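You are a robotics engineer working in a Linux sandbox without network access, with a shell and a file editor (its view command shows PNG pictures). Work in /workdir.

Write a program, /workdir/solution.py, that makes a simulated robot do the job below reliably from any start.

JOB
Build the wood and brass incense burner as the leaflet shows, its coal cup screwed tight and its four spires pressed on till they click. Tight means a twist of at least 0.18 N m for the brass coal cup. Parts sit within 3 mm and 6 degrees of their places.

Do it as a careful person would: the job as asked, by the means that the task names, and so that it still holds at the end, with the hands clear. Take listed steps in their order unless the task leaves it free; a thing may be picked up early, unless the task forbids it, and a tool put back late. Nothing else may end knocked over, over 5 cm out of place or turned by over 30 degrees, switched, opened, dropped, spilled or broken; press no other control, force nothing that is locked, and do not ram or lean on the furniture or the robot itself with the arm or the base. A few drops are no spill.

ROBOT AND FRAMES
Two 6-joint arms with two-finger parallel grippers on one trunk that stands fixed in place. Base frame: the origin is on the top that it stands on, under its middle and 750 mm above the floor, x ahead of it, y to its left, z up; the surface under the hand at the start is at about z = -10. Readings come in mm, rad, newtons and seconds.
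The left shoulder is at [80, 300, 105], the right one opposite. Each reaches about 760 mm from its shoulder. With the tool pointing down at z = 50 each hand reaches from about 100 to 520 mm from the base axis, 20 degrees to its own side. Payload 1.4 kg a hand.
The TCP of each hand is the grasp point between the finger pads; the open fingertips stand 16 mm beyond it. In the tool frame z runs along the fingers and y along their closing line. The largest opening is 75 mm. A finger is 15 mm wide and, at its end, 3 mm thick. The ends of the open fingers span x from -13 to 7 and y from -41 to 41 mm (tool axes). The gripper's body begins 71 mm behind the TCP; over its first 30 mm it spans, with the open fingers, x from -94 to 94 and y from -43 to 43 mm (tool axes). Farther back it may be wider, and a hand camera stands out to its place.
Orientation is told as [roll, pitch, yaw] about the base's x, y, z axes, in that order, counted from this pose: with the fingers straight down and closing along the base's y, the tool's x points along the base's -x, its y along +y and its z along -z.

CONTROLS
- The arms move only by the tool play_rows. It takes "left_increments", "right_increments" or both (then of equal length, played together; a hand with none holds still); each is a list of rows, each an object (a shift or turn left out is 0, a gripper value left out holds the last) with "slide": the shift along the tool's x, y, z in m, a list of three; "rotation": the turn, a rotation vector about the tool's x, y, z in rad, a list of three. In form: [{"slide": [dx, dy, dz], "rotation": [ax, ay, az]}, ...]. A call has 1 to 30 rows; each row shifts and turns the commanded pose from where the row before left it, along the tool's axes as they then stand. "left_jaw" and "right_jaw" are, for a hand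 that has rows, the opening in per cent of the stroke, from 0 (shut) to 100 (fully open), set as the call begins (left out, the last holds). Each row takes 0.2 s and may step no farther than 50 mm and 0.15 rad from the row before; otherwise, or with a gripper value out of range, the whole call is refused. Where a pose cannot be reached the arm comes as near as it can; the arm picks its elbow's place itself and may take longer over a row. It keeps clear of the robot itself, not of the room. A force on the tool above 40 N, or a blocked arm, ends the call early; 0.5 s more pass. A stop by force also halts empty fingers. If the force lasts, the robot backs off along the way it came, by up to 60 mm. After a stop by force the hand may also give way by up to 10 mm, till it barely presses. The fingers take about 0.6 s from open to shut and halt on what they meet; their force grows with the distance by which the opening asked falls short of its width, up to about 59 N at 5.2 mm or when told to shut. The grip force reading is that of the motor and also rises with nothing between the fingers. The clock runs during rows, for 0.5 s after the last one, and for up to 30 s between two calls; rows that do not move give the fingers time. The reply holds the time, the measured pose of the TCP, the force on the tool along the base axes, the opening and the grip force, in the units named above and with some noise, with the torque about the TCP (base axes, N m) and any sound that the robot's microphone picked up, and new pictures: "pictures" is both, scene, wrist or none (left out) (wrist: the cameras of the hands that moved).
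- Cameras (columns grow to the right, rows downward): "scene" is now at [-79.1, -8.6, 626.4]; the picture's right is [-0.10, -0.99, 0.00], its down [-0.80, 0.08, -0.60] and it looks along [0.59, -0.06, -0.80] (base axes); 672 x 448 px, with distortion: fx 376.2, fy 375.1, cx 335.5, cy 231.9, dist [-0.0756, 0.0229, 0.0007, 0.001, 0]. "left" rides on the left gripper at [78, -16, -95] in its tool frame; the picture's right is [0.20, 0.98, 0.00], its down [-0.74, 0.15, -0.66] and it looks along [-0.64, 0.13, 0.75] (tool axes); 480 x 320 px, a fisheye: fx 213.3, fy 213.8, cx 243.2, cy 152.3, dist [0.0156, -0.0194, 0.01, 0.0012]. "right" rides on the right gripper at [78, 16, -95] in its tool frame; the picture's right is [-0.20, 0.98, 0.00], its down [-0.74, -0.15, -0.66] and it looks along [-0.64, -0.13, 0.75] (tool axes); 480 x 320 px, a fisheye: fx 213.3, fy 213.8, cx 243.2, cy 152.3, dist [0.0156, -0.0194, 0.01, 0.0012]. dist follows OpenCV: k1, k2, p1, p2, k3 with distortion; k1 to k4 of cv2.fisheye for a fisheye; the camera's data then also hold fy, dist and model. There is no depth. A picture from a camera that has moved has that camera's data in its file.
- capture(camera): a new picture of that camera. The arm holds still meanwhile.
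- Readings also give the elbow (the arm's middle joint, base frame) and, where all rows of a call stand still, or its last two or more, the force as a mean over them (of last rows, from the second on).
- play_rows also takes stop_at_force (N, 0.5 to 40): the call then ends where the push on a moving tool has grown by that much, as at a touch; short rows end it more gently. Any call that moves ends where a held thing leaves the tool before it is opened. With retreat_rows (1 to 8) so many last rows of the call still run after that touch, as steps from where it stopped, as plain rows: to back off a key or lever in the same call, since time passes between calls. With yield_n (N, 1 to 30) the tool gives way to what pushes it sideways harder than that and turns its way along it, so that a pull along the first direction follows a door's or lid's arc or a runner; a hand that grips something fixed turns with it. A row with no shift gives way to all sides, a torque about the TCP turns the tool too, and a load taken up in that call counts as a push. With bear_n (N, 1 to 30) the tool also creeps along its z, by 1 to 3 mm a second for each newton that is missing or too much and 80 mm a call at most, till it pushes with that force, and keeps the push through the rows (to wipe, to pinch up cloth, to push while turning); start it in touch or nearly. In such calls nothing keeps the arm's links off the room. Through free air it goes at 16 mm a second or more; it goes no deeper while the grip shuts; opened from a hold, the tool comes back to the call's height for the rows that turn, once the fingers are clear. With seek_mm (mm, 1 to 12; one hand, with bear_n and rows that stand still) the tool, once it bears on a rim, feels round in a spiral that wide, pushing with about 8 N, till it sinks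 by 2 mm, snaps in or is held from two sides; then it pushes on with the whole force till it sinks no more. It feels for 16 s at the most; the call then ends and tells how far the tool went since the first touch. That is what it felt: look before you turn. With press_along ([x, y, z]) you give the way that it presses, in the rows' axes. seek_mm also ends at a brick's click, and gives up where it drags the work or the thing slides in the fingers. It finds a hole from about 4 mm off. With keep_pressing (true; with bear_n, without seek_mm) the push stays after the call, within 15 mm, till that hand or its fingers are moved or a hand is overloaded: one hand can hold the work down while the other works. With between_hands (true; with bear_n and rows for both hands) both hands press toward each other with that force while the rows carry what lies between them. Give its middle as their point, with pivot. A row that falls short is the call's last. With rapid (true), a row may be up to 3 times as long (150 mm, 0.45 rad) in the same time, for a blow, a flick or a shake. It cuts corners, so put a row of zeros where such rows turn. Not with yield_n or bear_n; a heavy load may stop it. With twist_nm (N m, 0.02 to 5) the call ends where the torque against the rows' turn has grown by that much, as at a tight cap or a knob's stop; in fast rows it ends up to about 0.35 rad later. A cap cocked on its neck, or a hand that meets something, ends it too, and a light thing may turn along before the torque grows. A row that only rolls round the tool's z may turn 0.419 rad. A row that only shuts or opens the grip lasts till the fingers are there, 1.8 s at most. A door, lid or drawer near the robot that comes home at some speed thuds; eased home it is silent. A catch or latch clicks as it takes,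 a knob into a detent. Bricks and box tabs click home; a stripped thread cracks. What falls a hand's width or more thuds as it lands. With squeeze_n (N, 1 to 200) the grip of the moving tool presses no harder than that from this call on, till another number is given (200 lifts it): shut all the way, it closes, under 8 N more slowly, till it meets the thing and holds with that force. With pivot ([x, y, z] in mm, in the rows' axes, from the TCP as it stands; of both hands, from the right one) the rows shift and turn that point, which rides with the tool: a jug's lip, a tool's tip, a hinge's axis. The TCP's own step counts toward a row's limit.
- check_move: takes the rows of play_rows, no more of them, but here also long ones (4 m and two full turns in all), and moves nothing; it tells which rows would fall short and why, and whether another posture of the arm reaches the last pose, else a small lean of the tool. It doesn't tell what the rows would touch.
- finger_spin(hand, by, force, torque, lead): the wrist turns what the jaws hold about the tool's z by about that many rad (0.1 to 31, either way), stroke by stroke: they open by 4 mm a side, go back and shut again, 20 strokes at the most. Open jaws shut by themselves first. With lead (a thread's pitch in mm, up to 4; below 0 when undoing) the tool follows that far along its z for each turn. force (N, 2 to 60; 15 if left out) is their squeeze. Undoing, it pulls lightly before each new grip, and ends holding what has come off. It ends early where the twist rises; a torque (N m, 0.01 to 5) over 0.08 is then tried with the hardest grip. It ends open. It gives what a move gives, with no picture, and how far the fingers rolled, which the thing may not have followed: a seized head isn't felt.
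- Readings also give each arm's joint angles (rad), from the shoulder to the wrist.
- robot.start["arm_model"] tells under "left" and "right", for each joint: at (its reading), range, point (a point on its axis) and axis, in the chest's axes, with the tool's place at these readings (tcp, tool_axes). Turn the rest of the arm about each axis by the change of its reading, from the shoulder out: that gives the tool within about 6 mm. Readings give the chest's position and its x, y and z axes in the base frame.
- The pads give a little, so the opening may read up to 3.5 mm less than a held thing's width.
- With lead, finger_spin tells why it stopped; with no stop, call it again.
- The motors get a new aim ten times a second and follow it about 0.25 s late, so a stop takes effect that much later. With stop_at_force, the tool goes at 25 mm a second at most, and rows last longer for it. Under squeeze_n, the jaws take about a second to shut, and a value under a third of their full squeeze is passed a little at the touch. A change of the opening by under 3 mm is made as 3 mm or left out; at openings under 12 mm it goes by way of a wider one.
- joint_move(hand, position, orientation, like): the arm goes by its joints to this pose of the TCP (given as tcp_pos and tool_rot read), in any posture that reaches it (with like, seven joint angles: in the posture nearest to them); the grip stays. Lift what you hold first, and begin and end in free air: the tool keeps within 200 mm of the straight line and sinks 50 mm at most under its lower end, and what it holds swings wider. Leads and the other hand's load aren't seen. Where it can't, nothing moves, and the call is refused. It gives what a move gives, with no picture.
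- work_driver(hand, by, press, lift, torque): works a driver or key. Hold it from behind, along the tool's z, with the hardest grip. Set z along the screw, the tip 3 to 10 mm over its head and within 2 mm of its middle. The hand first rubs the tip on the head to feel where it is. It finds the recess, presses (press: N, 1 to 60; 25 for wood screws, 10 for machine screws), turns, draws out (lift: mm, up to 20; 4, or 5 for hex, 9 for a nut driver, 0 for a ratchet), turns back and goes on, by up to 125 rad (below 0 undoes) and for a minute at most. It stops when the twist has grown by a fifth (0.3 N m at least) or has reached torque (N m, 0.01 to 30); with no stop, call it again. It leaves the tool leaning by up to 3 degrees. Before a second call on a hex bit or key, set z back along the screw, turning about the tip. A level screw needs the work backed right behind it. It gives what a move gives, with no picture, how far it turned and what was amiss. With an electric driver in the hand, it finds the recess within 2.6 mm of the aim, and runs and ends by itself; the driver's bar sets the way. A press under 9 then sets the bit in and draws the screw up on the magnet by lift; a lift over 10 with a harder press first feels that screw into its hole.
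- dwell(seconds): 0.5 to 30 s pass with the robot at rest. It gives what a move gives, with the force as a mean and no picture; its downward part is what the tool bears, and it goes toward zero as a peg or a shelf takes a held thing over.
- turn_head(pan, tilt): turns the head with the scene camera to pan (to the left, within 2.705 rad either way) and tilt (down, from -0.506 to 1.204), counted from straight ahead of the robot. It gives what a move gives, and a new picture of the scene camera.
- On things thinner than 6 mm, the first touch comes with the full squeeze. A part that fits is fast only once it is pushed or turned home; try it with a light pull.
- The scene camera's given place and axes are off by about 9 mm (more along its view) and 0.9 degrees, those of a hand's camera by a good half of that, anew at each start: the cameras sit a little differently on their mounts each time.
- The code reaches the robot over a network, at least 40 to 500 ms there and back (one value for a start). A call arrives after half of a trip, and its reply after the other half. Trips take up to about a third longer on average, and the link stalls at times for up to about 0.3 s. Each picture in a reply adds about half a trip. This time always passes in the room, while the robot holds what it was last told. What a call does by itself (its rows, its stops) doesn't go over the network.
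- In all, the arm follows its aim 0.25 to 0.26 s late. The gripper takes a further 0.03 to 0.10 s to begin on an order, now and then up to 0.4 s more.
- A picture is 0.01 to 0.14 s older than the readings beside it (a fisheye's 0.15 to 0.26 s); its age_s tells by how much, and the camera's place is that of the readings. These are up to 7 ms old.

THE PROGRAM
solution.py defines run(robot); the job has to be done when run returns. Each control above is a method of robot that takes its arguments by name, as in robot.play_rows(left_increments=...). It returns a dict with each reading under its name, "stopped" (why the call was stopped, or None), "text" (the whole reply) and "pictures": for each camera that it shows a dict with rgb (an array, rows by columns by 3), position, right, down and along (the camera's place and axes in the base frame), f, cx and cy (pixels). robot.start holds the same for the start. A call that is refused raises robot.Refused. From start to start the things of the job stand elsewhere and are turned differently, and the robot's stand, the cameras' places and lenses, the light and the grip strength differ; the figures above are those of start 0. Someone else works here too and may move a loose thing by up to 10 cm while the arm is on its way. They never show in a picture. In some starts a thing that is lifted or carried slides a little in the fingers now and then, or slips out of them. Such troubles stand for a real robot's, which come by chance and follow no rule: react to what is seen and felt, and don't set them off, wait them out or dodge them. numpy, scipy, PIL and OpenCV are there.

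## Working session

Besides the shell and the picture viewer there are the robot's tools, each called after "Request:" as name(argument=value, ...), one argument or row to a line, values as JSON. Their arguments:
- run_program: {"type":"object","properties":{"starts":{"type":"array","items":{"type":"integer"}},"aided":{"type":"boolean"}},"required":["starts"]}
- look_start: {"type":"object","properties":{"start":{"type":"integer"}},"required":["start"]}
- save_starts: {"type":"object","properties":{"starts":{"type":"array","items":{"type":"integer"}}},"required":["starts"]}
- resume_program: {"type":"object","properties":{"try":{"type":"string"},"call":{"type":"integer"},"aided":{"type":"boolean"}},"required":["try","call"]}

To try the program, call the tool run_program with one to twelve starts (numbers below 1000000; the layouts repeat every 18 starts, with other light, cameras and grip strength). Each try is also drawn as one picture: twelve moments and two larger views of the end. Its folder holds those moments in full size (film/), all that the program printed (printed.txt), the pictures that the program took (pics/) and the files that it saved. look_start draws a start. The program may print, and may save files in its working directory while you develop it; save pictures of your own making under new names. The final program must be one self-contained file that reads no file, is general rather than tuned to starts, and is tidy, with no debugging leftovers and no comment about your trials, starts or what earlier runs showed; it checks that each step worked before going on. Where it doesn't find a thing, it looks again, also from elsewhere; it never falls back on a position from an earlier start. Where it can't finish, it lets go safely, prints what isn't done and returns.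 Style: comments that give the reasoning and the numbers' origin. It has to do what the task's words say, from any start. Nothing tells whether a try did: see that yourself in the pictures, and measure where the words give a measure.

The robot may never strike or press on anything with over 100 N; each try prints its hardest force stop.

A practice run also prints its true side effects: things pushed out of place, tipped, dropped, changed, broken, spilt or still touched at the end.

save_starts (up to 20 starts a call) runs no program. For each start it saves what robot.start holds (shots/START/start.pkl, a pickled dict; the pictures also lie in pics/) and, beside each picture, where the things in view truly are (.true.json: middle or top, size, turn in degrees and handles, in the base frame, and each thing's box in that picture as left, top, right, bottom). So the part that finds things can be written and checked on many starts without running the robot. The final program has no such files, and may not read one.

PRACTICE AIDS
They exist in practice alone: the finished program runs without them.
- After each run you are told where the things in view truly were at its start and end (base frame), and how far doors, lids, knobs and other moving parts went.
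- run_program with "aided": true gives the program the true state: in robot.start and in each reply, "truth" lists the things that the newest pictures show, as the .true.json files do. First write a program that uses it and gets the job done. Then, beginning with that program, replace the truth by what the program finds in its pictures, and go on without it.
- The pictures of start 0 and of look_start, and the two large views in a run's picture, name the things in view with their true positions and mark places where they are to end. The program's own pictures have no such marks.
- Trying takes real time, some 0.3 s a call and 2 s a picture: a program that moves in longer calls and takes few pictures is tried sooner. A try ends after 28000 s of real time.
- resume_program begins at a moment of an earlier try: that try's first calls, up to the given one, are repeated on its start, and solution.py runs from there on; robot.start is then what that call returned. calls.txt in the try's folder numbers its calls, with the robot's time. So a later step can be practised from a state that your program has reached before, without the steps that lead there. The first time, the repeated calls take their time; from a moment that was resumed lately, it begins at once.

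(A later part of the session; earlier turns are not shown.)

```bash
cd /workdir && cat src/d_vision.py && cat dev/lib0.py
```

```text
# --------------------------------------------------------------------------------------
# Vision: the edges that the shapes should show are matched with those in a picture.
# --------------------------------------------------------------------------------------

class View:
    """A picture with its lens, in colours relative to the lit table."""

    def __init__(self, picture):
        self.focal = np.array([picture['f'], picture.get('fy', picture['f'])])
        self.centre = np.array([picture['cx'], picture['cy']])
        self.fisheye = picture.get('model') == 'fisheye'
        self.dist = np.array(picture.get('dist', np.zeros(5)), float)
        axes = np.array([picture['right'], picture['down'], picture['along']]).T
        self.given = pose(picture['position'], rot(rotvec(axes)))
        rgb = picture['rgb'].astype(np.float32)
        self.size = np.array(rgb.shape[1::-1])
        # The pale table is the largest bright area in every picture, so it serves as white.
        grey = rgb[::4, ::4].sum(2)
        self.white = np.median(rgb[::4, ::4][grey >= 0.7 * np.percentile(grey, 97)], 0)
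        self.colour = cv2.GaussianBlur(rgb / np.maximum(self.white, 1), (0, 0), 0.7)

    def pixels(self, points):
        """Where points, given in the camera's axes, appear."""
        x, y, z = np.moveaxis(points, -1, 0)
        k = self.dist
        if self.fisheye:
            r = np.maximum(np.hypot(x, y), 1e-9)
            a = np.arctan2(r, z)
            scale = a * np.polyval([*k[3::-1], 1], a * a) / r
            return np.stack([x * scale, y * scale], -1) * self.focal + self.centre
        z = np.maximum(z, 0.5 * np.hypot(x, y))  # the polynomial fails far outside the picture
        x, y = x / z, y / z
        r2 = x * x + y * y
        scale = np.polyval([k[4], k[1], k[0], 1], r2)
        return np.stack([x * scale + 2 * k[2] * x * y + k[3] * (r2 + 2 * x * x),
                         y * scale + 2 * k[3] * x * y + k[2] * (r2 + 2 * y * y)],
                        -1) * self.focal + self.centre

    def rays(self, pixels):
        """Unit directions, in the camera's axes, of an array of pixels."""
        flat = (np.asarray(pixels, float) - self.centre) / self.focal
        if not self.fisheye:
            flat = cv2.undistortPoints(flat.reshape(-1, 1, 2), np.eye(3), self.dist)[:, 0]
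            return unit(np.c_[flat, np.ones(len(flat))])
        a = bent = np.maximum(norm(flat), 1e-9)
        for _ in range(4):
            a = bent / np.polyval([*self.dist[3::-1], 1], np.minimum(a * a, 2.5))
        return np.c_[flat * (np.sin(a) / bent)[:, None], np.cos(a)]

    def shows(self, pixels, border=3):
        inside = ((pixels > border) & (pixels < self.size - 1 - border)).all(-1)
        if self.fisheye:  # its picture is a disc as wide as the frame
            inside &= norm(pixels - self.centre) < self.size[0] / 2 - 8 - border
        return inside

    def sample(self, pixels):
        where = np.moveaxis(pixels, -1, 0)[::-1]
        return np.stack([ndimage.map_coordinates(self.colour[..., c], where, order=1, mode='nearest')
                         for c in range(3)], -1)


def trace(scene, rays):
    """Depth, material and number of the first thing on each ray.

    A scene is a list of (shape, pose in the camera's frame)."""
    depth = np.full(len(rays), np.inf)
    material, owner = np.full(len(rays), TABLE), np.full(len(rays), -1)
    for number, (shape, frame) in enumerate(scene):
        eye, local = inverse(frame)[:3, 3], rays @ frame[:3, :3]
        for body in shape.bodies:
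            reach = body.trace(eye, local)
            first = reach < depth
            depth[first], material[first], owner[first] = reach[first], body.material, number
    return depth, material, owner


class Outline:
    """The visible edges of one thing of a scene, with the colour step expected at each."""

    def __init__(self, view, scene, number):
        self.view = view
        shape, frame = scene[number]
        found = [body.edges(inverse(frame)[:3, 3]) for body in shape.bodies]
        self.points = np.vstack([shape.marks[:, :3]] + [f[0] for f in found])
        self.along = np.vstack([shape.marks[:, 3:6]] + [f[1] for f in found])
        pixel, across = self.project(frame)
        distance = norm(apply(frame, self.points))
        # Rays just beside an edge tell whether it is hidden and what lies on its two sides.
        # Those further out tell whether another edge is so near that blur would merge them.
        beside = pixel + np.array([-0.3, 0.3, -2.0, 2.0])[:, None, None] * across
        depth, material, owner = (a.reshape(4, -1) for a
                                  in trace(scene, view.rays(beside.reshape(-1, 2))))
        keep = (view.shows(pixel) & (depth[:2].max(0) > distance - 1) & (owner[:2] == number).any(0)
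                & (material[:2] == material[2:]).all(0))
        marks = len(shape.marks)
        material[:2, :marks] = shape.marks[:, 6:].T
        self.points, self.along = self.points[keep], self.along[keep]
        self.sides = material[:2, keep]
        self.step = unit(COLOURS[self.sides[1]] - COLOURS[self.sides[0]])
        self.plain = self.sides[0] != self.sides[1]  # the others show only by their shading

    def project(self, frame):
        pixel = self.view.pixels(apply(frame, self.points))
        along = unit(self.view.pixels(apply(frame, self.points + 0.05 * self.along)) - pixel)
        return pixel, along[:, ::-1] * [1, -1]

    def strength(self, slope):
        """How well colour slopes (edges x places x 3) agree with the expected steps, 0 to 1."""
        size = np.where(self.plain[:, None], np.einsum('npc,nc->np', slope, self.step), norm(slope))
        size = np.maximum(size - 0.008, 0)  # grain gives slopes of about this much a pixel
        return size / (size + 0.05)

    def slide(self, frame, reach):
        """The shift in the picture, within reach pixels, that fits best, and its score."""
        pixel, across = self.project(frame)
        pad = reach + 1
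        smooth = cv2.GaussianBlur(self.view.colour, (0, 0), 1.2)
        dx, dy = (np.pad(cv2.Sobel(smooth, -1, *d) / 8, ((pad, pad), (pad, pad), (0, 0)))
                  for d in ((1, 0), (0, 1)))
        chosen = np.flatnonzero(self.plain & self.view.shows(pixel))
        chosen = chosen[::1 + len(chosen) // 150]
        score = np.zeros((2 * reach + 1, 2 * reach + 1))
        for i in chosen:
            u, v = np.round(pixel[i]).astype(int) + 1
            window = np.s_[v:v + 2 * reach + 1, u:u + 2 * reach + 1]
            gx, gy = dx[window] @ self.step[i], dy[window] @ self.step[i]
            size = np.maximum(gx * across[i, 0] + gy * across[i, 1]
                              - abs(gx * across[i, 1] - gy * across[i, 0]), 0)
            score += size / (size + 0.04)
        v, u = np.unravel_index(score.argmax(), score.shape)
        return np.array([u - reach, v - reach], float), score.max() / max(len(chosen), 1)

    def match(self, frame, reach):
        """Find each edge in the picture within reach pixels of where the pose puts it."""
        pixel, self.across = self.project(frame)
        offsets = np.arange(-reach - 1.5, reach + 1.6, 0.5)
        colours = self.view.sample(pixel[:, None] + offsets[:, None] * self.across[:, None])
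        strength = self.strength((colours[:, 4:] - colours[:, :-4]) / 2)
        before, here, after = strength[:, :-2], strength[:, 1:-1], strength[:, 2:]
        offsets = offsets[3:-3]
        peaks = here * ((here >= before) & (here > after))
        best = (np.arange(len(pixel)), (peaks * np.exp(-0.5 * (offsets / reach) ** 2)).argmax(1))
        bend = np.minimum(before[best] - 2 * here[best] + after[best], -1e-6)
        offset = offsets[best[1]] + np.clip(0.25 * (before[best] - after[best]) / bend, -0.3, 0.3)
        self.found = pixel + offset[:, None] * self.across
        self.weight = peaks[best] ** 2 * np.where(self.plain, 1, 0.5)

    def misses(self, frame):
        """How far the matched edges lie from where a pose puts them, in pixels."""
        return ((self.view.pixels(apply(frame, self.points)) - self.found) * self.across).sum(1)

    def quality(self, frame):
        """The share of the plain edges that the picture shows where they belong."""
        if self.plain.sum() < 8:
            return 0.0
        self.match(frame, 2)
        return float(np.mean(((abs(self.misses(frame)) < 1) & (self.weight > 0.06))[self.plain]))


import numpy as np, cv2, pickle, time
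from scipy.spatial.transform import Rotation as Rot
DOWN=np.diag([-1.,1.,-1.])
def rv(v): return Rot.from_rotvec(np.asarray(v,float)).as_matrix()
def vr(R): return Rot.from_matrix(R).as_rotvec()
def pose(p,R):
    T=np.eye(4);T[:3,:3]=R;T[:3,3]=p;return T
def rpy(r): return Rot.from_euler('xyz',r).as_matrix()@DOWN
def read(r,h): return pose(r[h+'_tcp_pos'],rpy(r[h+'_tool_rot']))
class B:
    def __init__(s,robot):
        s.robot=robot;s.r=robot.start;s.cmd={h:read(s.r,h) for h in('left','right')};s.log=[('start',robot.start,dict(s.cmd))]
    def rows(s,A,Bb,step=40,ang=0.13):
        d=Bb[:3,3]-A[:3,3];w=vr(A[:3,:3].T@Bb[:3,:3])
        n=int(max(1,np.ceil(np.linalg.norm(d)/step),np.ceil(np.linalg.norm(w)/ang)))
        out=[];R=A[:3,:3]
        for i in range(n):
            out.append(dict(slide=(R.T@d/n/1000).tolist(),rotation=(w/n).tolist()));R=R@rv(w/n)
        return out
    def go(s,h,T,jaw=None,pics='none',tag='',step=40,still=2,**kw):
        rows=s.rows(s.cmd[h],T,step)+[{}]*still
        while rows:
            a={h+'_increments':rows[:30]};rows=rows[30:]
            if jaw is not None:a[h+'_jaw']=jaw
            if not rows and pics!='none':a['pictures']=pics
            s.r=s.robot.play_rows(**a,**kw)
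        s.cmd[h]=T
        M=read(s.r,h)
        say(tag,h,'t',s.r['time_s'],'cmd',T[:3,3].round(1),'err',(M[:3,3]-T[:3,3]).round(1),np.degrees(vr(M[:3,:3]@T[:3,:3].T)).round(1),'F',s.r[h+'_wrist_force'],s.r[h+'_grip_width'],s.r['stopped'])
        s.log.append((tag,s.r,dict(s.cmd)))
        return s.r
    def save(s): pickle.dump(s.log,open('log.pkl','wb'))
SIDE={'left':1,'right':-1}
def Rz(a): c,s=np.cos(a),np.sin(a);return np.array([[c,-s,0],[s,c,0],[0,0,1.]])
def Ry(a): c,s=np.cos(a),np.sin(a);return np.array([[c,0,s],[0,1.,0],[-s,0,c]])
def Rx(a): c,s=np.cos(a),np.sin(a);return np.array([[1.,0,0],[0,c,-s],[0,s,c]])
def joints(r,h):
    q=r[h+'_joint angles'];s=SIDE[h]
    return np.array([-s*q[0],q[1],q[3],q[4],s*(q[5]-np.pi/2),s*q[6]])
def fk(h,a):
    R=Rz(a[0]);p=np.array([60,300*SIDE[h],105.])+R@[20,0,0]
    R=R@Ry(a[1]);p=p+R@[0,0,264]
    R=R@Ry(a[2]-np.pi/2);p=p+R@[245,0,60]
    R=R@Ry(a[3]-np.pi/2);p=p+R@[0,0,-74]
    R=R@Rx(a[4])@Rz(a[5])@DOWN
    return pose(p+R@[44,0,166.3],R)
def ik(h,T):
    R=T[:3,:3];w=T[:3,3]-R@[44,0,166.3]-[60,300*SIDE[h],105]
    a0=np.arctan2(w[1],w[0]);M=Rz(-a0)@R@DOWN
    p=np.arctan2(M[0,2],M[2,2]);a4=-np.arcsin(M[1,2]);a5=np.arctan2(M[1,0],M[1,1])
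    x=np.hypot(w[0],w[1])-20+74*np.sin(p);z=w[2]+74*np.cos(p)
    L=np.hypot(245,60);d=np.hypot(x,z);c=(d*d-264**2-L*L)/(2*264*L)
    if abs(c)>1:return None
    e=np.arccos(c);a1=np.arctan2(x,z)-np.arctan2(L*np.sin(e),264+L*c);a2=e+np.arctan2(60,245)
    return np.array([a0,a1,a2,p+np.pi-a1-a2,a4,a5])
LO=np.array([-2.5,-1.45,0.42,-1.5,-1.5,-2.0]);HI=np.array([2.5,2.0,2.9,1.5,1.5,2.0])
def okik(h,T):
    a=ik(h,T)
    return a if a is not None and (a>LO).all() and (a<HI).all() else None
def at(target,inhand,yaw,tilt,roll=0):
    R=Rz(yaw)@Ry(-tilt)@Rx(roll)@DOWN
    return pose(np.array(target,float)-R@np.array(inhand,float),R)
def jgo(b,h,T,**kw):
    a0=ik(h,b.cmd[h]);a1=okik(h,T)
    if a1 is None: print('unreachable',kw.get('tag'),ik(h,T));return None
    return b.go(h,T,**kw)
def say(*a): print(*a,file=open('log.txt','a'))
```

```bash
cd /workdir && cat dev/cal.py dev/cal_foot.py dev/show.py dev/e5.py dev/cal_fing2.py; cat dev/mont.py; ls runs/006_start8 runs/006_start8/film
```

```text
import sys,pickle;sys.path.insert(0,'dev')
from show import grid,bright
for f in ('a_geometry','b_shapes','d_vision'): exec(open(f'src/{f}.py').read())
np.set_printoptions(precision=2,suppress=True,linewidth=170)
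def overlay(view,pic,items,sc=3,box=None,found=True):
    im=bright(pic['rgb'][...,::-1])
    P=np.vstack([o.project(F)[0] for o,F in items])
    if box is None:
        lo=np.maximum(P.min(0)-12,0).astype(int);hi=np.minimum(P.max(0)+12,view.size).astype(int)
    else: lo,hi=np.array(box[:2]),np.array(box[2:])
    if sc>50: sc=sc/max(hi-lo)
    im=cv2.resize(im[lo[1]:hi[1],lo[0]:hi[0]],None,fx=sc,fy=sc,interpolation=cv2.INTER_CUBIC)
    for o,F in items:
        for p,pl in zip(o.project(F)[0],o.plain):
            q=np.round((p-lo+.5)*sc-.5).astype(int)
            if 0<=q[1]<im.shape[0]-1 and 0<=q[0]<im.shape[1]-1: im[q[1]:q[1]+1+pl,q[0]:q[0]+1+pl]=(0,255,0) if pl else (255,255,0)
    return np.ascontiguousarray(im[::-1,::-1]) if view.fisheye else im
def move(F,x,c=None):
    c=F[:3,3] if c is None else c
    return shifted(about(c,rot(x[3:]))@F,x[:3])
def fit1(view,shape,F,reach=25,others=(),sig=(10,10,10,.05,.05,.05)):
    if reach:
        o=Outline(view,[(shape,F),*others],0)
        d,sc=o.slide(F,reach)
        c=view.pixels(apply(F,o.points).mean(0));r=view.rays([c,c+d])
        F=pose(axes=rot(swing(*r)))@F
    tot=np.zeros(6)
    for R in (6,4,3,2,2):
        o=Outline(view,[(shape,F),*others],0);o.match(F,R)
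        for it in range(4):
            e=o.misses(F);J=np.array([(o.misses(move(F,d))-e)/1e-4 for d in np.eye(6)*1e-4]).T
            w=o.weight/(1+(e/(R/4))**2)**2
            Pm=np.diag(1/np.array(sig)**2)
            x=-np.linalg.solve(J.T@(J*w[:,None])+Pm,J.T@(w*e)+Pm@tot);tot+=x;F=move(F,x)
    return F,o
def dims(make,p0,data,free,rounds=3,sig=1.5):
    """data: list of [view,F,others]"""
    p=dict(p0)
    for rd in range(rounds):
        sh=make(p);H=np.eye(len(free))/sig**2;g=np.array([(p[k]-p0[k])/sig**2 for k in free])
        alts=[make({**p,k:p[k]+0.1}) for k in free];ss=[]
        for d in data:
            view=d[0];d[1],o=fit1(view,sh,d[1],0,d[2]);F=d[1];o.match(F,2)
            e=o.misses(F);w=o.weight/(1+(e/0.7)**2)**2;ss.append(np.sqrt((w*e*e).sum()/w.sum()))
            J=np.array([(o.misses(move(F,x))-e)/1e-4 for x in np.eye(6)*1e-4]).T
            K=[]
            from scipy.spatial import cKDTree
            for a in alts:
                E=[b.edges(inverse(F)[:3,3]) for b in a.bodies]
                P=np.vstack([a.marks[:,:3]]+[x[0] for x in E]);A=np.vstack([a.marks[:,3:6]]+[x[1] for x in E])
                dd,j=cKDTree(np.c_[P,A*5]).query(np.c_[o.points,o.along*5])
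                Q=P[j]+A[j]*((o.points-P[j])*A[j]).sum(1)[:,None]
                k=((view.pixels(apply(F,Q))-o.found)*o.across).sum(1)-e
                K.append(np.where(norm(Q-o.points)<0.3,k/0.1,0))
            K=np.array(K).T
            A=J.T@(J*w[:,None])+np.diag(1/np.array(d[3] if len(d)>3 else [10,10,10,.05,.05,.05])**2);Bm=J.T@(K*w[:,None])
            H+=K.T@(K*w[:,None])-Bm.T@np.linalg.solve(A,Bm);g+=K.T@(w*e)-Bm.T@np.linalg.solve(A,J.T@(w*e))
        x=-np.linalg.solve(H,g)
        for k,v in zip(free,x):p[k]+=v
    sd=np.sqrt(np.diag(np.linalg.inv(H)))*0.5
    print(' '.join(f'{k}={p[k]:.2f}±{s:.2f}' for k,s in zip(free,sd)),np.round(ss,2))
    return p
def read(r,h): return pose(r[h+'_tcp_pos'],Rotation.from_euler('xyz',r[h+'_tool_rot']).as_matrix()@DOWN)
exec(open('dev/cal.py').read())
def make(p):
    g=type('p',(),p)
    side=lambda z:g.s0+(g.s1-g.s0)*(z-g.bz)/(g.sz-g.bz)+g.po
    return Shape([Body(WOOD,[(0,0),(g.b,0),(g.b,g.bz),(g.s0,g.bz),(g.s1,g.sz),(g.t,g.sz),(g.t,g.tz),(0,g.tz)],True),
      Body(BRASS,[(0,g.tz),(g.rr,g.tz),(g.rr,g.rz-1.5),(g.rr-1.2,g.rz),(0,g.rz)])],
      [(ring(g.hr,*(c*g.h),g.tz),HOLE,WOOD) for c in CORNERS]+panels(g.pw,(side(g.p0),g.p0),(side(g.p1),g.p1)))
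p=dict(b=62,bz=10.5,s0=57.3,s1=43,sz=42,t=46,tz=53.3,rr=2.75,rz=150.7,hr=4.7,h=30,pw=36,p0=16.5,p1=34.5,po=0.3)
data=[];pics=[];meta=[]
Gs=pickle.load(open('dev/fing.pkl','rb'))[1]
for n,run in enumerate((4,22,40)):
    L=pickle.load(open(f'runs/005_start{run}/log.pkl','rb'))
    F=pose([284,-118,{4:-7.7,22:-6.1,40:-0.1}[run]],rot_z(11*DEG))
    if run==4: L=L+pickle.load(open(f'runs/004_start4/log.pkl','rb'))
    for t,r,c in L:
        if t not in('foot','hyst'):continue
        (h,pic),=r['pictures'].items();v=View(pic);M=Gs[2*n+(h=='right')]@pose([-1.3,0,0]);oth=[(fingers(75),M)]
        try: G,o=fit1(v,make(p),M@inverse(read(r,h))@F,35,oth)
        except Exception as e: print(e);continue
        q=o.quality(G)
        if q>0.3: data.append([v,G,oth]);pics.append(pic);meta.append((run,h,t,{k:v for k,v in r.items() if k!='pictures'},M,F,c))
print(len(data))
p=dims(make,p,data,[k for k in p if k not in('b',)],2)
pickle.dump([(m,d[1],Outline(d[0],[(make(p),d[1])]+d[2],0).quality(d[1])) for m,d in zip(meta,data)],open('dev/err.pkl','wb'))
ii=np.argsort([norm(d[1][:3,3]) for d in data])[[0,1,2,4,10,60]]
grid([overlay(data[i][0],pics[i],[(Outline(data[i][0],[(make(p),data[i][1])]+data[i][2],0),data[i][1])],450) for i in ii],3)
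def rect(P,nrm,mind=260):
    acc=0;wt=0
    for v,G,oth in data:
        for k in range(4):
            H=G@pose(axes=rot_z(k*np.pi/2));Q=apply(H,P);c=Q.reshape(-1,3).mean(0);cs=-(H[:3,:3]@nrm)@unit(c)
            if norm(c)>mind or cs<0.6:continue
            px=v.pixels(Q)
            if not v.shows(px).all():continue
            w=cs**2/norm(c)**4;acc=acc+w*v.sample(px);wt+=w
    return bright(np.clip(acc/wt*255,0,255)[...,::-1])
y,z=np.meshgrid(np.arange(-65,65,0.1),np.arange(55,0,-0.1))
a=rect(np.stack([p['s0']+(p['s1']-p['s0'])*(z-p['bz'])/(p['sz']-p['bz'])+.3,y,z],-1),unit([1,0,.45]))
y,x=np.meshgrid(np.arange(-65,65,0.1),np.arange(0,55,0.1))
b=rect(np.stack([x,y,x*0+p['tz']],-1),UP)
cv2.imwrite('v/b.png',np.vstack([a,b]))
import sys,pickle,cv2,numpy as np
def grid(ims,cols,out='v/a.png'):
    h=max(i.shape[0] for i in ims);w=max(i.shape[1] for i in ims)
    ims=[np.pad(i,((0,h-i.shape[0]),(0,w-i.shape[1]),(0,0))) for i in ims]
    while len(ims)%cols: ims.append(ims[0]*0)
    cv2.imwrite(out,np.vstack([np.hstack(ims[i:i+cols]) for i in range(0,len(ims),cols)]))
def bright(im,g=0.7): return (255*(im/255.)**g).astype(np.uint8)
if __name__=='__main__':
    L=pickle.load(open(sys.argv[1]+'/log.pkl','rb'));tags=sys.argv[2].split(',');ims=[]
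    sc=float(sys.argv[3]);x0,y0,x1,y1=map(int,sys.argv[4].split(','));cols=int(sys.argv[5])
    for i,(t,r,c) in enumerate(L):
        if t in tags or str(i) in tags:
            for n,p in r['pictures'].items():
                if n=='scene':continue
                im=cv2.resize(bright(p['rgb'][::-1,::-1,::-1][y0:y1,x0:x1]),None,fx=sc,fy=sc,interpolation=cv2.INTER_CUBIC)
                cv2.putText(im,f'{i} {t} {n}',(5,15),0,0.5,(0,255,0),1);ims.append(im)
    grid(ims,cols,sys.argv[6] if len(sys.argv)>6 else 'v/a.png')
def run(robot):
    b=B(robot)
    def az(h,p): return np.arctan2(p[1]-300*SIDE[h],p[0]-60)
    park={h:pose([370,300*SIDE[h],230],rpy([0,-0.6,0])) for h in SIDE}
    for h in SIDE: b.go(h,park[h])
    def find(name,near=None):
        L=[t for t in b.r.get('truth',robot.start['truth']) if t['name']==name] or [t for t in robot.start['truth'] if t['name']==name]
        return min(L,key=lambda t:0 if near is None else np.hypot(t['centre'][0]-near[0],t['centre'][1]-near[1]))
    z=find('incense burner foot')['foot_top_z'][0]
    def show(h,name,full,dz,near=None,jaw=100):
        o='left' if h=='right' else 'right'
        def aim():
            t=find(full,near);p=np.array([*t['centre'][:2],z+dz])+([2,4,2] if h=='right' else [4,5,0]);yaw=az(h,p)
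            if name=='head':
                yaw+=(np.radians(t['yaw'])-yaw+np.pi/4)%(np.pi/2)-np.pi/4;p=p+Rz(yaw)@[0,-52,0]
            if name=='spire': yaw+=(np.radians(t['yaw'])-yaw+np.pi/2)%(np.pi)-np.pi/2
            if name=='pillar': yaw=-np.pi/2
            return p,yaw
        p,yaw=aim();a=az(h,p)
        hi=at([60+300*np.cos(a),300*SIDE[h]+300*np.sin(a),200],[0,0,0],a,0.4)
        jgo(b,h,hi,jaw=jaw)
        for i in range(2):
            jgo(b,h,at(p+[0,0,75],[0,0,0],yaw,0),pics='wrist',tag=name+'0');p,yaw=aim()
        jgo(b,h,at(p,[0,0,0],yaw,0),pics='wrist',tag=name+'0',step=15)
        b.go(h,b.cmd[h],jaw=0,still=5,pics='wrist',tag=name+'0')
        jgo(b,h,at(p+[0,0,75],[0,0,0],yaw,0),pics='wrist',tag=name+'0')
        jgo(b,h,hi)
        q=np.array([250,0,200.]);big=name=='head'
        for k,(yy,tt,rr) in enumerate(((1,0.5,0),(1.3,1.0,0),(1.4,1.3,0),(0.6,0.9,0))):
            if jgo(b,h,at(q,[0,0,0],az(h,q)*yy,tt)) is None: continue
            m=(b.cmd[h]@[0,45*big,20,1])[:3]
            jgo(b,o,at(m,[-25,0,110 if big else 60],az(o,q),0.6),pics='wrist',tag=name,still=3)
            if big: jgo(b,o,at(m,[-25,0,170],az(o,q),0.7))
        b.go(o,park[o])
        jgo(b,h,hi)
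        jgo(b,h,at(p+[0,0,75],[0,0,0],yaw,0),pics='wrist',tag=name+'0')
        jgo(b,h,at(p+[0,0,1],[0,0,0],yaw,0),step=15)
        b.go(h,b.cmd[h],jaw=jaw,still=4)
        jgo(b,h,at(p+[0,0,75],[0,0,0],yaw,0))
        jgo(b,h,hi)
    show('right','cup','brass coal cup',54)
    show('right','dome','pierced brass dome',49)
    show('right','head','incense burner head',48)
    show('right','spindle','red middle spindle',64)
    b.go('right',park['right'])
    show('left','spire','brass corner spire',19,(208,253),50)
    show('left','pillar','turned pillar',82,(200,150),55)
    b.save()
exec(open('dev/cal.py').read())
from scipy.optimize import least_squares
def secs(p,w):
    g=type('p',(),p)
    S=[(g.z0,g.b0,g.f,g.t0,0),(g.z1,g.b1,g.f,g.t1,g.i1),(g.z2,g.b2,g.f,g.t2,g.i2),(g.z3,g.b3,g.f3,g.t3,g.i3)]
    return [[np.array([[b,s*(w/2+i+g.o),z],[f,s*(w/2+i+g.o),z],[f,s*(w/2+t+g.o),z],[b,s*(w/2+t+g.o),z]]) for z,b,f,t,i in S] for s in (1,-1)]
def make(p,w=75): return Shape([Block(sec[i],sec[i+1],i==0) for sec in secs(p,w) for i in range(3)])
p=dict(z0=16,b0=-7,f=4,t0=1.,z1=12.5,b1=-13,t1=2.2,z2=-10,b2=-30,t2=6.2,z3=-42,b3=-55,t3=20,i1=0.2,i2=1,i3=2.5,o=0,f3=4)
p0=dict(p)
free=[k for k in p if k not in('f','z0','z3')]
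sets=[]
for run in (4,22,40):
    L=pickle.load(open(f'runs/005_start{run}/log.pkl','rb'))
    for h in ('left','right'):
        D=[(View(r['pictures'][h]),r[h+'_grip_width'],r) for t,r,c in L if t=='fing' and h in r['pictures'] and r[h+'_grip_width']>3]
        F=inverse(D[0][0].given)@read(D[0][2],h)
        G,o=fit1(D[0][0],make(p),F,sig=(5,5,5,.05,.05,.05))
        G=pose(G[:3,3],F[:3,:3]);G,o=fit1(D[0][0],make(p),G,0,sig=(5,5,5,.006,.006,.006))
        sets.append([D,F,G])
for rd in range(5):
    obs=[]
    for D,F,G in sets:
        ob=[]
        for v,w,r in D:
            o=Outline(v,[(make(p,w),G)],0);o.match(G,3 if rd<2 else 2)
            V=np.array(secs(p,w)).reshape(-1,3)
            ln=[(s*16+l*4+k,s*16+l*4+4+k) for s in (0,1) for l in range(3) for k in range(4)]+[(s*16+k,s*16+(k+1)%4) for s in (0,1) for k in range(4)]
            ln=np.array(ln);A=V[ln[:,0]];Bv=V[ln[:,1]]-A
            t=np.clip(((o.points[:,None]-A)*Bv).sum(2)/norm(Bv)**2,0,1);d=norm(A+t[...,None]*Bv-o.points[:,None]);j=d.argmin(1)
            ob.append((o,w,ln[j],t[np.arange(len(j)),j]))
        obs.append(ob)
    def res(x):
        q={**p,**dict(zip(free,x))};out=[(x[:len(free)]-[p0[k] for k in free])/5]
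        for n,((D,F,G),ob) in enumerate(zip(sets,obs)):
            H=move(G,x[len(free)+6*n:][:6]);out.append(rotvec(H[:3,:3]@F[:3,:3].T)/0.005*0.5)
            for o,w,ln,t in ob:
                V=np.array(secs(q,w)).reshape(-1,3);o.points=V[ln[:,0]]+t[:,None]*(V[ln[:,1]]-V[ln[:,0]])
                out.append(o.misses(H)*np.sqrt(o.weight)*o.plain)
        return np.concatenate(out)
    s=least_squares(res,np.r_[[p[k] for k in free],np.zeros(6*len(sets))],loss='cauchy',f_scale=0.4,x_scale='jac',max_nfev=12)
    p.update(zip(free,s.x))
    for n,S in enumerate(sets): S[2]=move(S[2],s.x[len(free)+6*n:][:6])
print({k:round(float(v),2) for k,v in p.items()},np.std(s.fun))
for D,F,G in sets:
    print(inverse(G)[:3,3],rotvec(F[:3,:3].T@G[:3,:3])/DEG,[ (inverse(fit1(v,make(p,w),G,0,sig=(5,5,5,1e-5,1e-5,1e-5))[0])[:3,3]-inverse(G)[:3,3]).round(1).tolist() for v,w,r in D[:3]])
grid([overlay(v,list(r['pictures'].values())[0],[(Outline(v,[(make(p,w),G)],0),G)],2.2) for D,F,G in sets[:2] for v,w,r in D[:4:3]],2)
E=[]
for s in range(18):
    r=pickle.load(open(f'shots/{s}/start.pkl','rb'))
    for h in ('left','right'):
        pic=r['pictures'][h];v=View(pic);F=inverse(v.given)@read(r,h)
        G,o=fit1(v,make(p),F,sig=(5,5,5,.05,.05,.05))
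        G=pose(G[:3,3],F[:3,:3]);G,o=fit1(v,make(p),G,0,sig=(5,5,5,.001,.001,.001));E.append([*inverse(G)[:3,3],*(G[:3,3]-F[:3,3]),o.quality(G)])
E=np.array(E);print(E[::2].mean(0),E[1::2].mean(0),E[::2].std(0),E[1::2].std(0),E[:,-1])
pickle.dump((p,[S[2] for S in sets]),open('dev/fing.pkl','wb'))
import cv2,numpy as np,json
for g in range(3):
    ims=[]
    for s in range(g*6,g*6+6):
        im=cv2.imread(f'shots/{s}/pics/000_scene.png'); cv2.putText(im,str(s),(5,25),0,0.9,(0,255,0),2); ims.append(im)
    cv2.imwrite(f'v/m{g}.png',np.vstack([np.hstack(ims[i:i+2]) for i in (0,2,4)]))
for s in range(18):
    t=json.load(open(f'shots/{s}/pics/000_scene.true.json'))['things']
    print(s,' | '.join(f"{x['name'].split()[-1]} {x['centre'][0]:.0f},{x['centre'][1]:.0f} y{x['yaw']:.0f}"+(f" t{x['tilt']}" if x['tilt'] not in (0,90) else '') for x in t if 'turned' not in x['name']))
import collections
d=collections.defaultdict(set)
for s in range(18):
    for x in json.load(open(f'shots/{s}/pics/000_scene.true.json'))['things']:
        d[x['name']].add((tuple(x['size']),tuple(x['foot_top_z']),x['tilt']))
for k,v in d.items(): print(k,v)
runs/006_start8:
calls.txt
film
film.png
log.pkl
log.txt
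pics
printed.txt
solution.py

runs/006_start8/film:
00_0s.png
01_18s.png
02_38s.png
03_61s.png
04_82s.png
05_100s.png
06_119s.png
07_144s.png
08_170s.png
09_213s.png
10_255s.png
11_286s.png
```

View /workdir/start0/pics/000_scene.png

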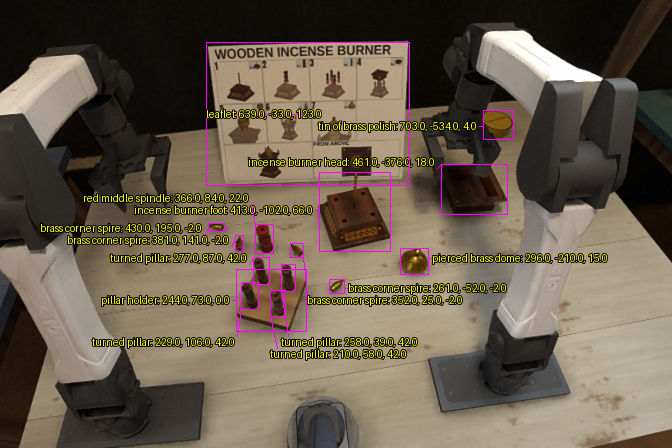

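```bash
cd /workdir && cut -c1-170 runs/006_start8/log.txt | head -80; python3 dev/show.py runs/006_start8 cup0,cup 1 0,0,480,320 3; python3 - <<'E'
import json
print(json.dumps(json.load(open('/workdir/shots/0/pics/000_scene.true.json')))[:2500])
E
```

```text
 left t 2.0 cmd [370. 300. 230.] err [ 1.4 -0.5  1.6] [-0.   0.2 -0. ] F [0.0, -0.2, 0.8] 75.0 None
 right t 4.1 cmd [ 370. -300.  230.] err [0.6 0.3 0.6] [-0.   0.1  0.2] F [-0.5, 0.6, 0.1] 75.0 None
 right t 6.6 cmd [252.7 -70.1 200. ] err [ 2.5 -2.4  0.1] [-0.  -0.1 -0.3] F [0.2, 0.3, 0.4] 75.0 None
cup0 right t 8.7 cmd [ 143. -201.  121.] err [ 2.1 -0.6  1.8] [ 0.  -0.4  0.3] F [0.1, 1.4, 0.4] 75.0 None
cup0 right t 10.1 cmd [ 143. -201.  121.] err [ 2.2 -0.6  1.8] [ 0.  -0.4  0.3] F [1.0, 0.6, -0.2] 75.0 None
cup0 right t 11.7 cmd [ 143. -201.   46.] err [ 1.9 -1.4 33.9] [-0.1 -0.3  0.1] F [0.0, 0.1, 0.9] 75.0 None
cup0 right t 14.1 cmd [ 143. -201.   46.] err [ 1.6 -1.6 33.4] [-0.3 -0.1  0.1] F [-0.2, 0.8, -0.3] 0.0 None
cup0 right t 15.7 cmd [ 143. -201.  121.] err [-0.7 -3.4 35.3] [-0.1 -0.3  0.3] F [-0.2, -1.3, -0.1] 0.0 None
 right t 17.9 cmd [252.7 -70.1 200. ] err [ 1.2 -1.8 32.7] [-0.2  0.6 -0.1] F [-0.6, -0.1, -0.4] 0.0 None
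 right t 19.4 cmd [250.   0. 200.] err [ 0.3 -1.9 31.9] [ 0.   0.3 -0.2] F [0.4, -0.9, -1.0] 0.0 None
cup left t 21.7 cmd [226.   54.2 217.9] err [29.2 51.9 -8.5] [ 6.2 -1.6 12.9] F [7.5, 11.0, -5.2] 74.0 None
 right t 23.9 cmd [250.   0. 200.] err [-4.8 -4.  28. ] [-1.3  1.1  0.3] F [-2.1, -1.6, 0.2] 0.0 None
cup left t 25.4 cmd [225.2  62.3 224.6] err [14.2 21.8 -0.9] [ 0.6 -0.1  5.7] F [0.5, 0.5, 0.5] 75.0 None
 right t 27.2 cmd [250.   0. 200.] err [ 0.2  0.1 34.1] [-0.3 -0.2  0.1] F [0.5, 0.6, -0.6] 0.0 None
cup left t 28.7 cmd [223.9  65.1 230.1] err [13.5 20.6 -1.9] [0.5 0.  5.4] F [0.0, -0.2, -0.8] 75.0 None
 right t 31.3 cmd [250.   0. 200.] err [ 1.3 -6.7 32. ] [-0.9 -0.4 -0.5] F [0.4, -1.9, -1.2] 0.0 None
cup left t 32.8 cmd [233.7  54.9 223. ] err [ 4.2 30.6  1.9] [1.  0.7 4.4] F [-2.5, 5.2, -0.2] 74.8 None
 left t 35.6 cmd [370. 300. 230.] err [-10.7  35.6   0.6] [0.1 0.3 4.9] F [-0.4, -1.1, -1.0] 75.0 None
 right t 37.7 cmd [252.7 -70.1 200. ] err [ 0.5 -0.7 32.7] [-0.1 -0.2 -0.3] F [-0.4, -0.6, -0.7] 0.0 None
cup0 right t 39.8 cmd [ 143. -201.  121.] err [ 2.1 -1.9 35.7] [ 0.2 -0.3  0.2] F [-0.1, 1.0, 0.3] 0.0 None
 right t 42.0 cmd [ 143. -201.   47.] err [ 1.3 -1.3 36.1] [ 0.1 -0.3  0.1] F [0.0, 0.0, -0.6] 0.0 None
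 right t 44.3 cmd [ 143. -201.   47.] err [ 0.7 -1.7 34.7] [ 0.1 -0.1  0.1] F [0.9, 0.6, 1.0] 75.0 None
 right t 45.8 cmd [ 143. -201.  121.] err [ 0.3 -3.2 32.9] [ 0.1 -0.1 -0. ] F [0.1, -0.3, -1.6] 75.0 None
 right t 47.9 cmd [252.7 -70.1 200. ] err [-2.3 -1.1 32.4] [0.1 0.4 0.2] F [-0.9, -0.4, -0.8] 75.0 None
 right t 49.8 cmd [ 330.6 -170.4  200. ] err [-1.9 -0.5 29.8] [ 0.   0.  -0.3] F [-0.9, 0.0, 0.8] 75.0 None
dome0 right t 51.2 cmd [ 390. -142.  116.] err [-7.6 -4.9 46.1] [ 1.5 -3.3  0.1] F [-4.3, -1.9, -2.9] 75.0 None
dome0 right t 52.6 cmd [ 390. -142.  116.] err [-7.5 -5.1 46.2] [ 1.5 -3.3  0.1] F [-1.2, -0.4, 0.0] 75.0 None
dome0 right t 54.8 cmd [ 390. -142.   41.] err [-4.5 -3.7 43.1] [ 1.2 -2.8  0.1] F [1.3, 0.2, 0.4] 75.0 None
dome0 right t 57.2 cmd [ 390. -142.   41.] err [-5.  -3.6 42.7] [ 1.2 -2.7  0.1] F [0.2, -0.1, -0.4] 0.0 None
dome0 right t 58.8 cmd [ 390. -142.  116.] err [-7.1 -5.9 45.4] [ 1.5 -3.4  0. ] F [-0.9, -1.0, -0.4] 0.0 None
 right t 60.8 cmd [ 330.6 -170.4  200. ] err [-11.9  -6.9  39.7] [ 1.5 -3.2  0.1] F [1.4, -0.7, 1.6] 0.0 None
 right t 62.9 cmd [250.   0. 200.] err [-12.   -8.6  37.7] [ 1.6 -2.8 -0.1] F [-0.5, 0.1, -0.5] 0.0 None
dome left t 65.8 cmd [226.   54.2 217.9] err [ 8.  38.6 -4. ] [2.9 1.  5.8] F [-1.2, 2.4, -1.2] 74.9 None
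 right t 68.0 cmd [250.   0. 200.] err [-12.5  -7.6  37.7] [ 1.4 -2.9 -0.4] F [-0.4, 1.2, 1.2] 0.0 None
dome left t 69.5 cmd [225.2  62.3 224.6] err [12.5 23.7 -0.9] [0.4 0.3 5.1] F [-0.7, -0.7, -0.1] 75.0 None
 right t 71.3 cmd [250.   0. 200.] err [-11.6  -5.7  38.2] [ 1.3 -2.9 -0. ] F [0.4, 1.0, 0.3] 0.0 None
dome left t 72.8 cmd [223.9  65.1 230.1] err [13.3 23.5 -1.2] [0.3 0.3 5.1] F [-0.2, -1.4, 0.3] 75.0 None
 right t 75.4 cmd [250.   0. 200.] err [-12.3  -8.3  38.3] [ 1.6 -3.5 -0.1] F [0.8, -1.1, -0.5] 0.0 None
dome left t 76.9 cmd [233.7  54.9 223. ] err [ 5.2 30.6  3.6] [0.6 0.6 4.6] F [-3.5, 2.5, 0.5] 75.0 None
 left t 79.7 cmd [370. 300. 230.] err [-10.3  31.9   1.2] [0.1 0.2 5. ] F [-0.6, 0.1, -1.2] 75.0 None
 right t 81.8 cmd [ 330.6 -170.4  200. ] err [-13.   -8.8  36.6] [ 1.5 -3.2 -0.3] F [-0.8, 0.0, -0.2] 0.0 None
dome0 right t 83.7 cmd [ 390. -142.  116.] err [-9.9 -4.4 42. ] [ 1.2 -2.8 -0.1] F [-0.6, -0.2, -0.3] 0.0 None
 right t 85.9 cmd [ 390. -142.   42.] err [-3.7 -2.4 46. ] [ 1.4 -3.2 -0.2] F [-0.4, 0.7, 0.6] 0.0 None
 right t 88.0 cmd [ 390. -142.   42.] err [-3.7 -2.6 44.4] [ 1.4 -3.2  0.1] F [-0.1, -0.6, -1.1] 74.8 None
 right t 89.5 cmd [ 390. -142.  116.] err [-9.4 -5.7 44.4] [ 1.3 -3.   0.1] F [-1.7, -1.5, -1.4] 74.8 None
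 right t 91.4 cmd [ 330.6 -170.4  200. ] err [-11.6  -7.6  41.2] [ 1.7 -3.1  0.1] F [0.0, 0.9, -0.1] 74.8 None
 right t 94.1 cmd [ 320.8 -448.3  200. ] err [-11.   -5.4  30.9] [ 1.3 -3.  -0. ] F [0.2, 0.3, 1.0] 74.8 None
head0 right t 96.0 cmd [ 253.2 -409.9  115. ] err [-6.9 -4.7 28.7] [ 1.9 -3.5 -0.3] F [-0.5, -1.2, 0.7] 74.8 None
head0 right t 97.4 cmd [ 253.2 -409.9  115. ] err [-6.9 -4.7 28.7] [ 1.9 -3.5 -0.3] F [0.4, 0.0, 1.0] 74.8 None
head0 right t 99.5 cmd [ 253.2 -409.9   40. ] err [-2.6 -0.5 29.4] [ 1.9 -3.6  0.2] F [-0.2, -1.0, -0.2] 74.8 None
head0 right t 101.9 cmd [ 253.2 -409.9   40. ] err [-3.  -0.3 28.3] [ 1.7 -3.2  0.1] F [0.9, -1.8, -0.1] 0.0 None
head0 right t 103.7 cmd [ 253.2 -409.9  115. ] err [-10.7  -5.6  25. ] [ 1.7 -3.   0. ] F [0.9, 0.5, -0.9] 0.0 None
 right t 105.7 cmd [ 320.8 -448.3  200. ] err [-15.8  -5.7  29.2] [ 1.4 -2.5  0.3] F [-0.5, -0.1, -1.3] 0.0 None
 right t 109.2 cmd [250.   0. 200.] err [-11.5  -9.4  35.7] [ 1.1 -2.8 -0.7] F [0.0, -0.2, -0.4] 0.0 None
head left t 112.1 cmd [172.8 102.1 259.1] err [ 9.1 17.7  0.9] [-0.   0.3  5.1] F [-0.3, 1.0, -1.3] 75.0 None
 left t 113.7 cmd [148.3 140.9 296.4] err [ 5.6 15.2 -0.3] [0.2 0.4 4.7] F [1.8, 1.4, -0.7] 75.0 None
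 right t 115.8 cmd [250.   0. 200.] err [-12.9  -6.6  38.9] [ 1.4 -3.  -0.5] F [0.3, 1.0, 0.2] 0.0 None
head left t 117.5 cmd [166.6  97.8 265.9] err [11.4 18.3 -0.1] [ 0.2 -0.2  5.8] F [-0.6, -1.2, 0.4] 75.0 None
 left t 119.1 cmd [142.1 136.6 303.1] err [ 6.3 14.4  0.2] [0.2 0.  5.1] F [0.5, 0.1, -1.9] 75.0 None
 right t 120.8 cmd [250.   0. 200.] err [-12.1  -6.5  39.3] [ 1.5 -3.2 -0.3] F [0.3, 1.5, 0.6] 0.0 None
head left t 122.5 cmd [164.4  96.2 271.3] err [ 8.1 20.1  1.8] [ 0.1 -0.2  5.8] F [-1.2, -0.6, 0.0] 75.0 None
 left t 124.1 cmd [139.9 135.  308.6] err [ 3.1 14.4 -0.2] [0.2 0.3 4.9] F [0.6, -0.8, -1.2] 75.0 None
 right t 126.6 cmd [250.   0. 200.] err [-11.6  -7.9  38.1] [ 1.7 -3.6  0.2] F [0.3, -0.5, -1.2] 0.0 None
head left t 128.3 cmd [193.1 115.8 264.2] err [ 4.7 21.7  3.7] [ 0.3 -0.1  5.4] F [-1.4, -1.5, -0.6] 75.0 None
 left t 129.9 cmd [168.5 154.6 301.5] err [ 2.9 15.7  2.8] [0.1 0.2 4.7] F [0.2, 0.5, -1.4] 75.0 None
 left t 132.6 cmd [370. 300. 230.] err [-10.9  35.2   1.1] [-0.2  0.   5. ] F [-0.6, -0.8, -0.7] 75.0 None
 right t 136.1 cmd [ 320.8 -448.3  200. ] err [-11.9  -7.   31. ] [ 1.5 -3.4  0.1] F [0.9, 1.0, -0.8] 0.0 None
head0 right t 138.0 cmd [ 253.2 -409.9  115. ] err [-6.2 -4.9 29.7] [ 1.8 -3.4 -0.5] F [0.1, -0.2, -0.2] 0.0 None
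 right t 140.1 cmd [ 253.2 -409.9   41. ] err [-3.7 -3.7 30.2] [ 1.8 -3.7 -0. ] F [0.4, -0.2, 0.8] 0.0 None
 right t 142.2 cmd [ 253.2 -409.9   41. ] err [-3.9 -3.6 29. ] [ 1.6 -3.1  0. ] F [0.5, 0.5, 0.2] 74.9 None
 right t 143.7 cmd [ 253.2 -409.9  115. ] err [-8.2 -2.  26.3] [ 1.7 -3.  -0.2] F [-0.5, 1.0, -0.6] 74.9 None
 right t 145.6 cmd [ 320.8 -448.3  200. ] err [-15.1  -3.3  27.8] [ 1.3 -2.7  0.3] F [-0.7, 0.1, -1.0] 74.9 None
 right t 148.9 cmd [255.4 -72.4 200. ] err [-15.3  -7.1  35. ] [ 1.6 -2.8 -0.2] F [0.6, -1.0, -1.0] 74.9 None
spindle0 right t 150.8 cmd [236. -95. 131.] err [-8.8 -4.8 36.6] [ 1.7 -3.6 -0. ] F [-0.3, 0.4, -1.1] 74.9 None
spindle0 right t 152.2 cmd [236. -95. 131.] err [-8.8 -4.6 36.3] [ 1.7 -3.6 -0. ] F [0.1, 0.6, 0.3] 74.9 None
spindle0 right t 154.4 cmd [236. -95.  56.] err [-4.8 -4.3 39. ] [ 1.5 -3.4 -0.1] F [0.0, 0.0, 0.4] 74.9 None
spindle0 right t 156.8 cmd [236. -95.  56.] err [-4.7 -4.6 38.7] [ 1.4 -3.3 -0.1] F [0.0, 0.1, 0.1] 0.0 None
spindle0 right t 158.4 cmd [236. -95. 131.] err [-10.8  -6.7  32.2] [ 1.1 -3.   0.1] F [0.3, 0.1, -0.6] 0.0 None
 right t 160.4 cmd [255.4 -72.4 200. ] err [-13.   -5.9  34. ] [ 1.4 -2.5 -0. ] F [-0.1, -0.6, -1.3] 0.0 None
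 right t 161.9 cmd [250.   0. 200.] err [-13.   -8.1  34.5] [ 1.3 -2.6 -0.2] F [0.0, -1.1, -0.2] 0.0 None
{"time_s": 0.0, "things": [{"name": "incense burner foot", "centre": [413.0, -102.0, 66.0], "size": [124.0, 124.0, 151.0], "yaw": -170.0, "tilt": 0, "foot_top_z": [-10.0, 141.0], "box": [319, 172, 390, 251]}, {"name": "turned pillar", "centre": [277.0, 87.0, 42.0], "size": [18.0, 18.0, 86.0], "yaw": -111.0, "tilt": 0, "foot_top_z": [-1.0, 85.0], "box": [253, 257, 269, 284]}, {"name": "turned pillar", "centre": [258.0, 39.0, 42.0], "size": [18.0, 18.0, 86.0], "yaw": -111.0, "tilt": 0, "foot_top_z": [-1.0, 85.0], "box": [281, 264, 295, 291]}, {"name": "turned pillar", "centre": [229.0, 106.0, 42.0], "size": [18.0, 18.0, 86.0], "yaw": -111.0, "tilt": 0, "foot_top_z": [-1.0, 85.0], "box": [241, 282, 258, 309]}, {"name": "turned pillar", "centre": [210.0, 58.0, 42.0], "size": [18.0, 18.0, 86.0], "yaw": -111.0, "tilt": 0, "foot_top_z": [-1.0, 85.0], "box": [270, 290, 285, 316]}, {"name": "red middle spindle", "centre": [366.0, 84.0, 22.0], "size": [26.0, 26.0, 64.0], "yaw": -139.0, "tilt": 0, "foot_top_z": [-10.0, 54.0], "box": [255, 224, 273, 253]}, {"name": "incense burner head", "centre": [461.0, -376.0, 18.0], "size": [120.0, 120.0, 56.0], "yaw": 179.0, "tilt": 0, "foot_top_z": [-10.0, 46.0], "box": [441, 164, 507, 214]}, {"name": "pierced brass dome", "centre": [296.0, -210.0, 15.0], "size": [56.0, 56.0, 50.0], "yaw": -116.0, "tilt": 0, "foot_top_z": [-10.0, 40.0], "box": [400, 248, 428, 274]}, {"name": "brass coal cup", "centre": [469.0, -571.0, 17.0], "size": [55.0, 55.0, 54.0], "yaw": -158.0, "tilt": 0, "foot_top_z": [-10.0, 44.0]}, {"name": "brass corner spire", "centre": [430.0, 195.0, -2.0], "size": [15.0, 15.0, 33.0], "yaw": 36.0, "tilt": 90, "foot_top_z": [-10.0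, 5.0], "box": [208, 223, 224, 231]}, {"name": "brass corner spire", "centre": [381.0, 141.0, -2.0], "size": [15.0, 15.0, 33.0], "yaw": -1.0, "tilt": 90, "foot_top_z": [-10.0, 5.0], "box": [235, 235, 243, 251]}, {"name": "brass corner spire", "centre": [352.0, 25.0, -2.0], "size": [15.0, 15.0, 33.0], "yaw": 36.0, "tilt": 90, "foot_top_z": [-10.0, 5.0], "box": [290, 243, 303, 257]}, {"name": "brass corner spire", "centre": [261.0, -52.0, -2.0], "size": [15.0, 15.0, 33.0], "yaw": -51.0, "tilt": 90, "foot_top_z": [-10.0, 5.0], "box": [329, 279, 344, 293]}, {"name": "pillar holder", "centre": [244.0, 73.0, 0.0], "size": [100.0, 100.0, 20.0], "yaw": -111.0, "tilt": 0, "foot_top_z": [-10.0, 10.0], "box": [236, 269, 306, 331]}, {"name": "leaflet", "centre": [639.0, -33.0, 123.0], "size": [420.0, 193
```

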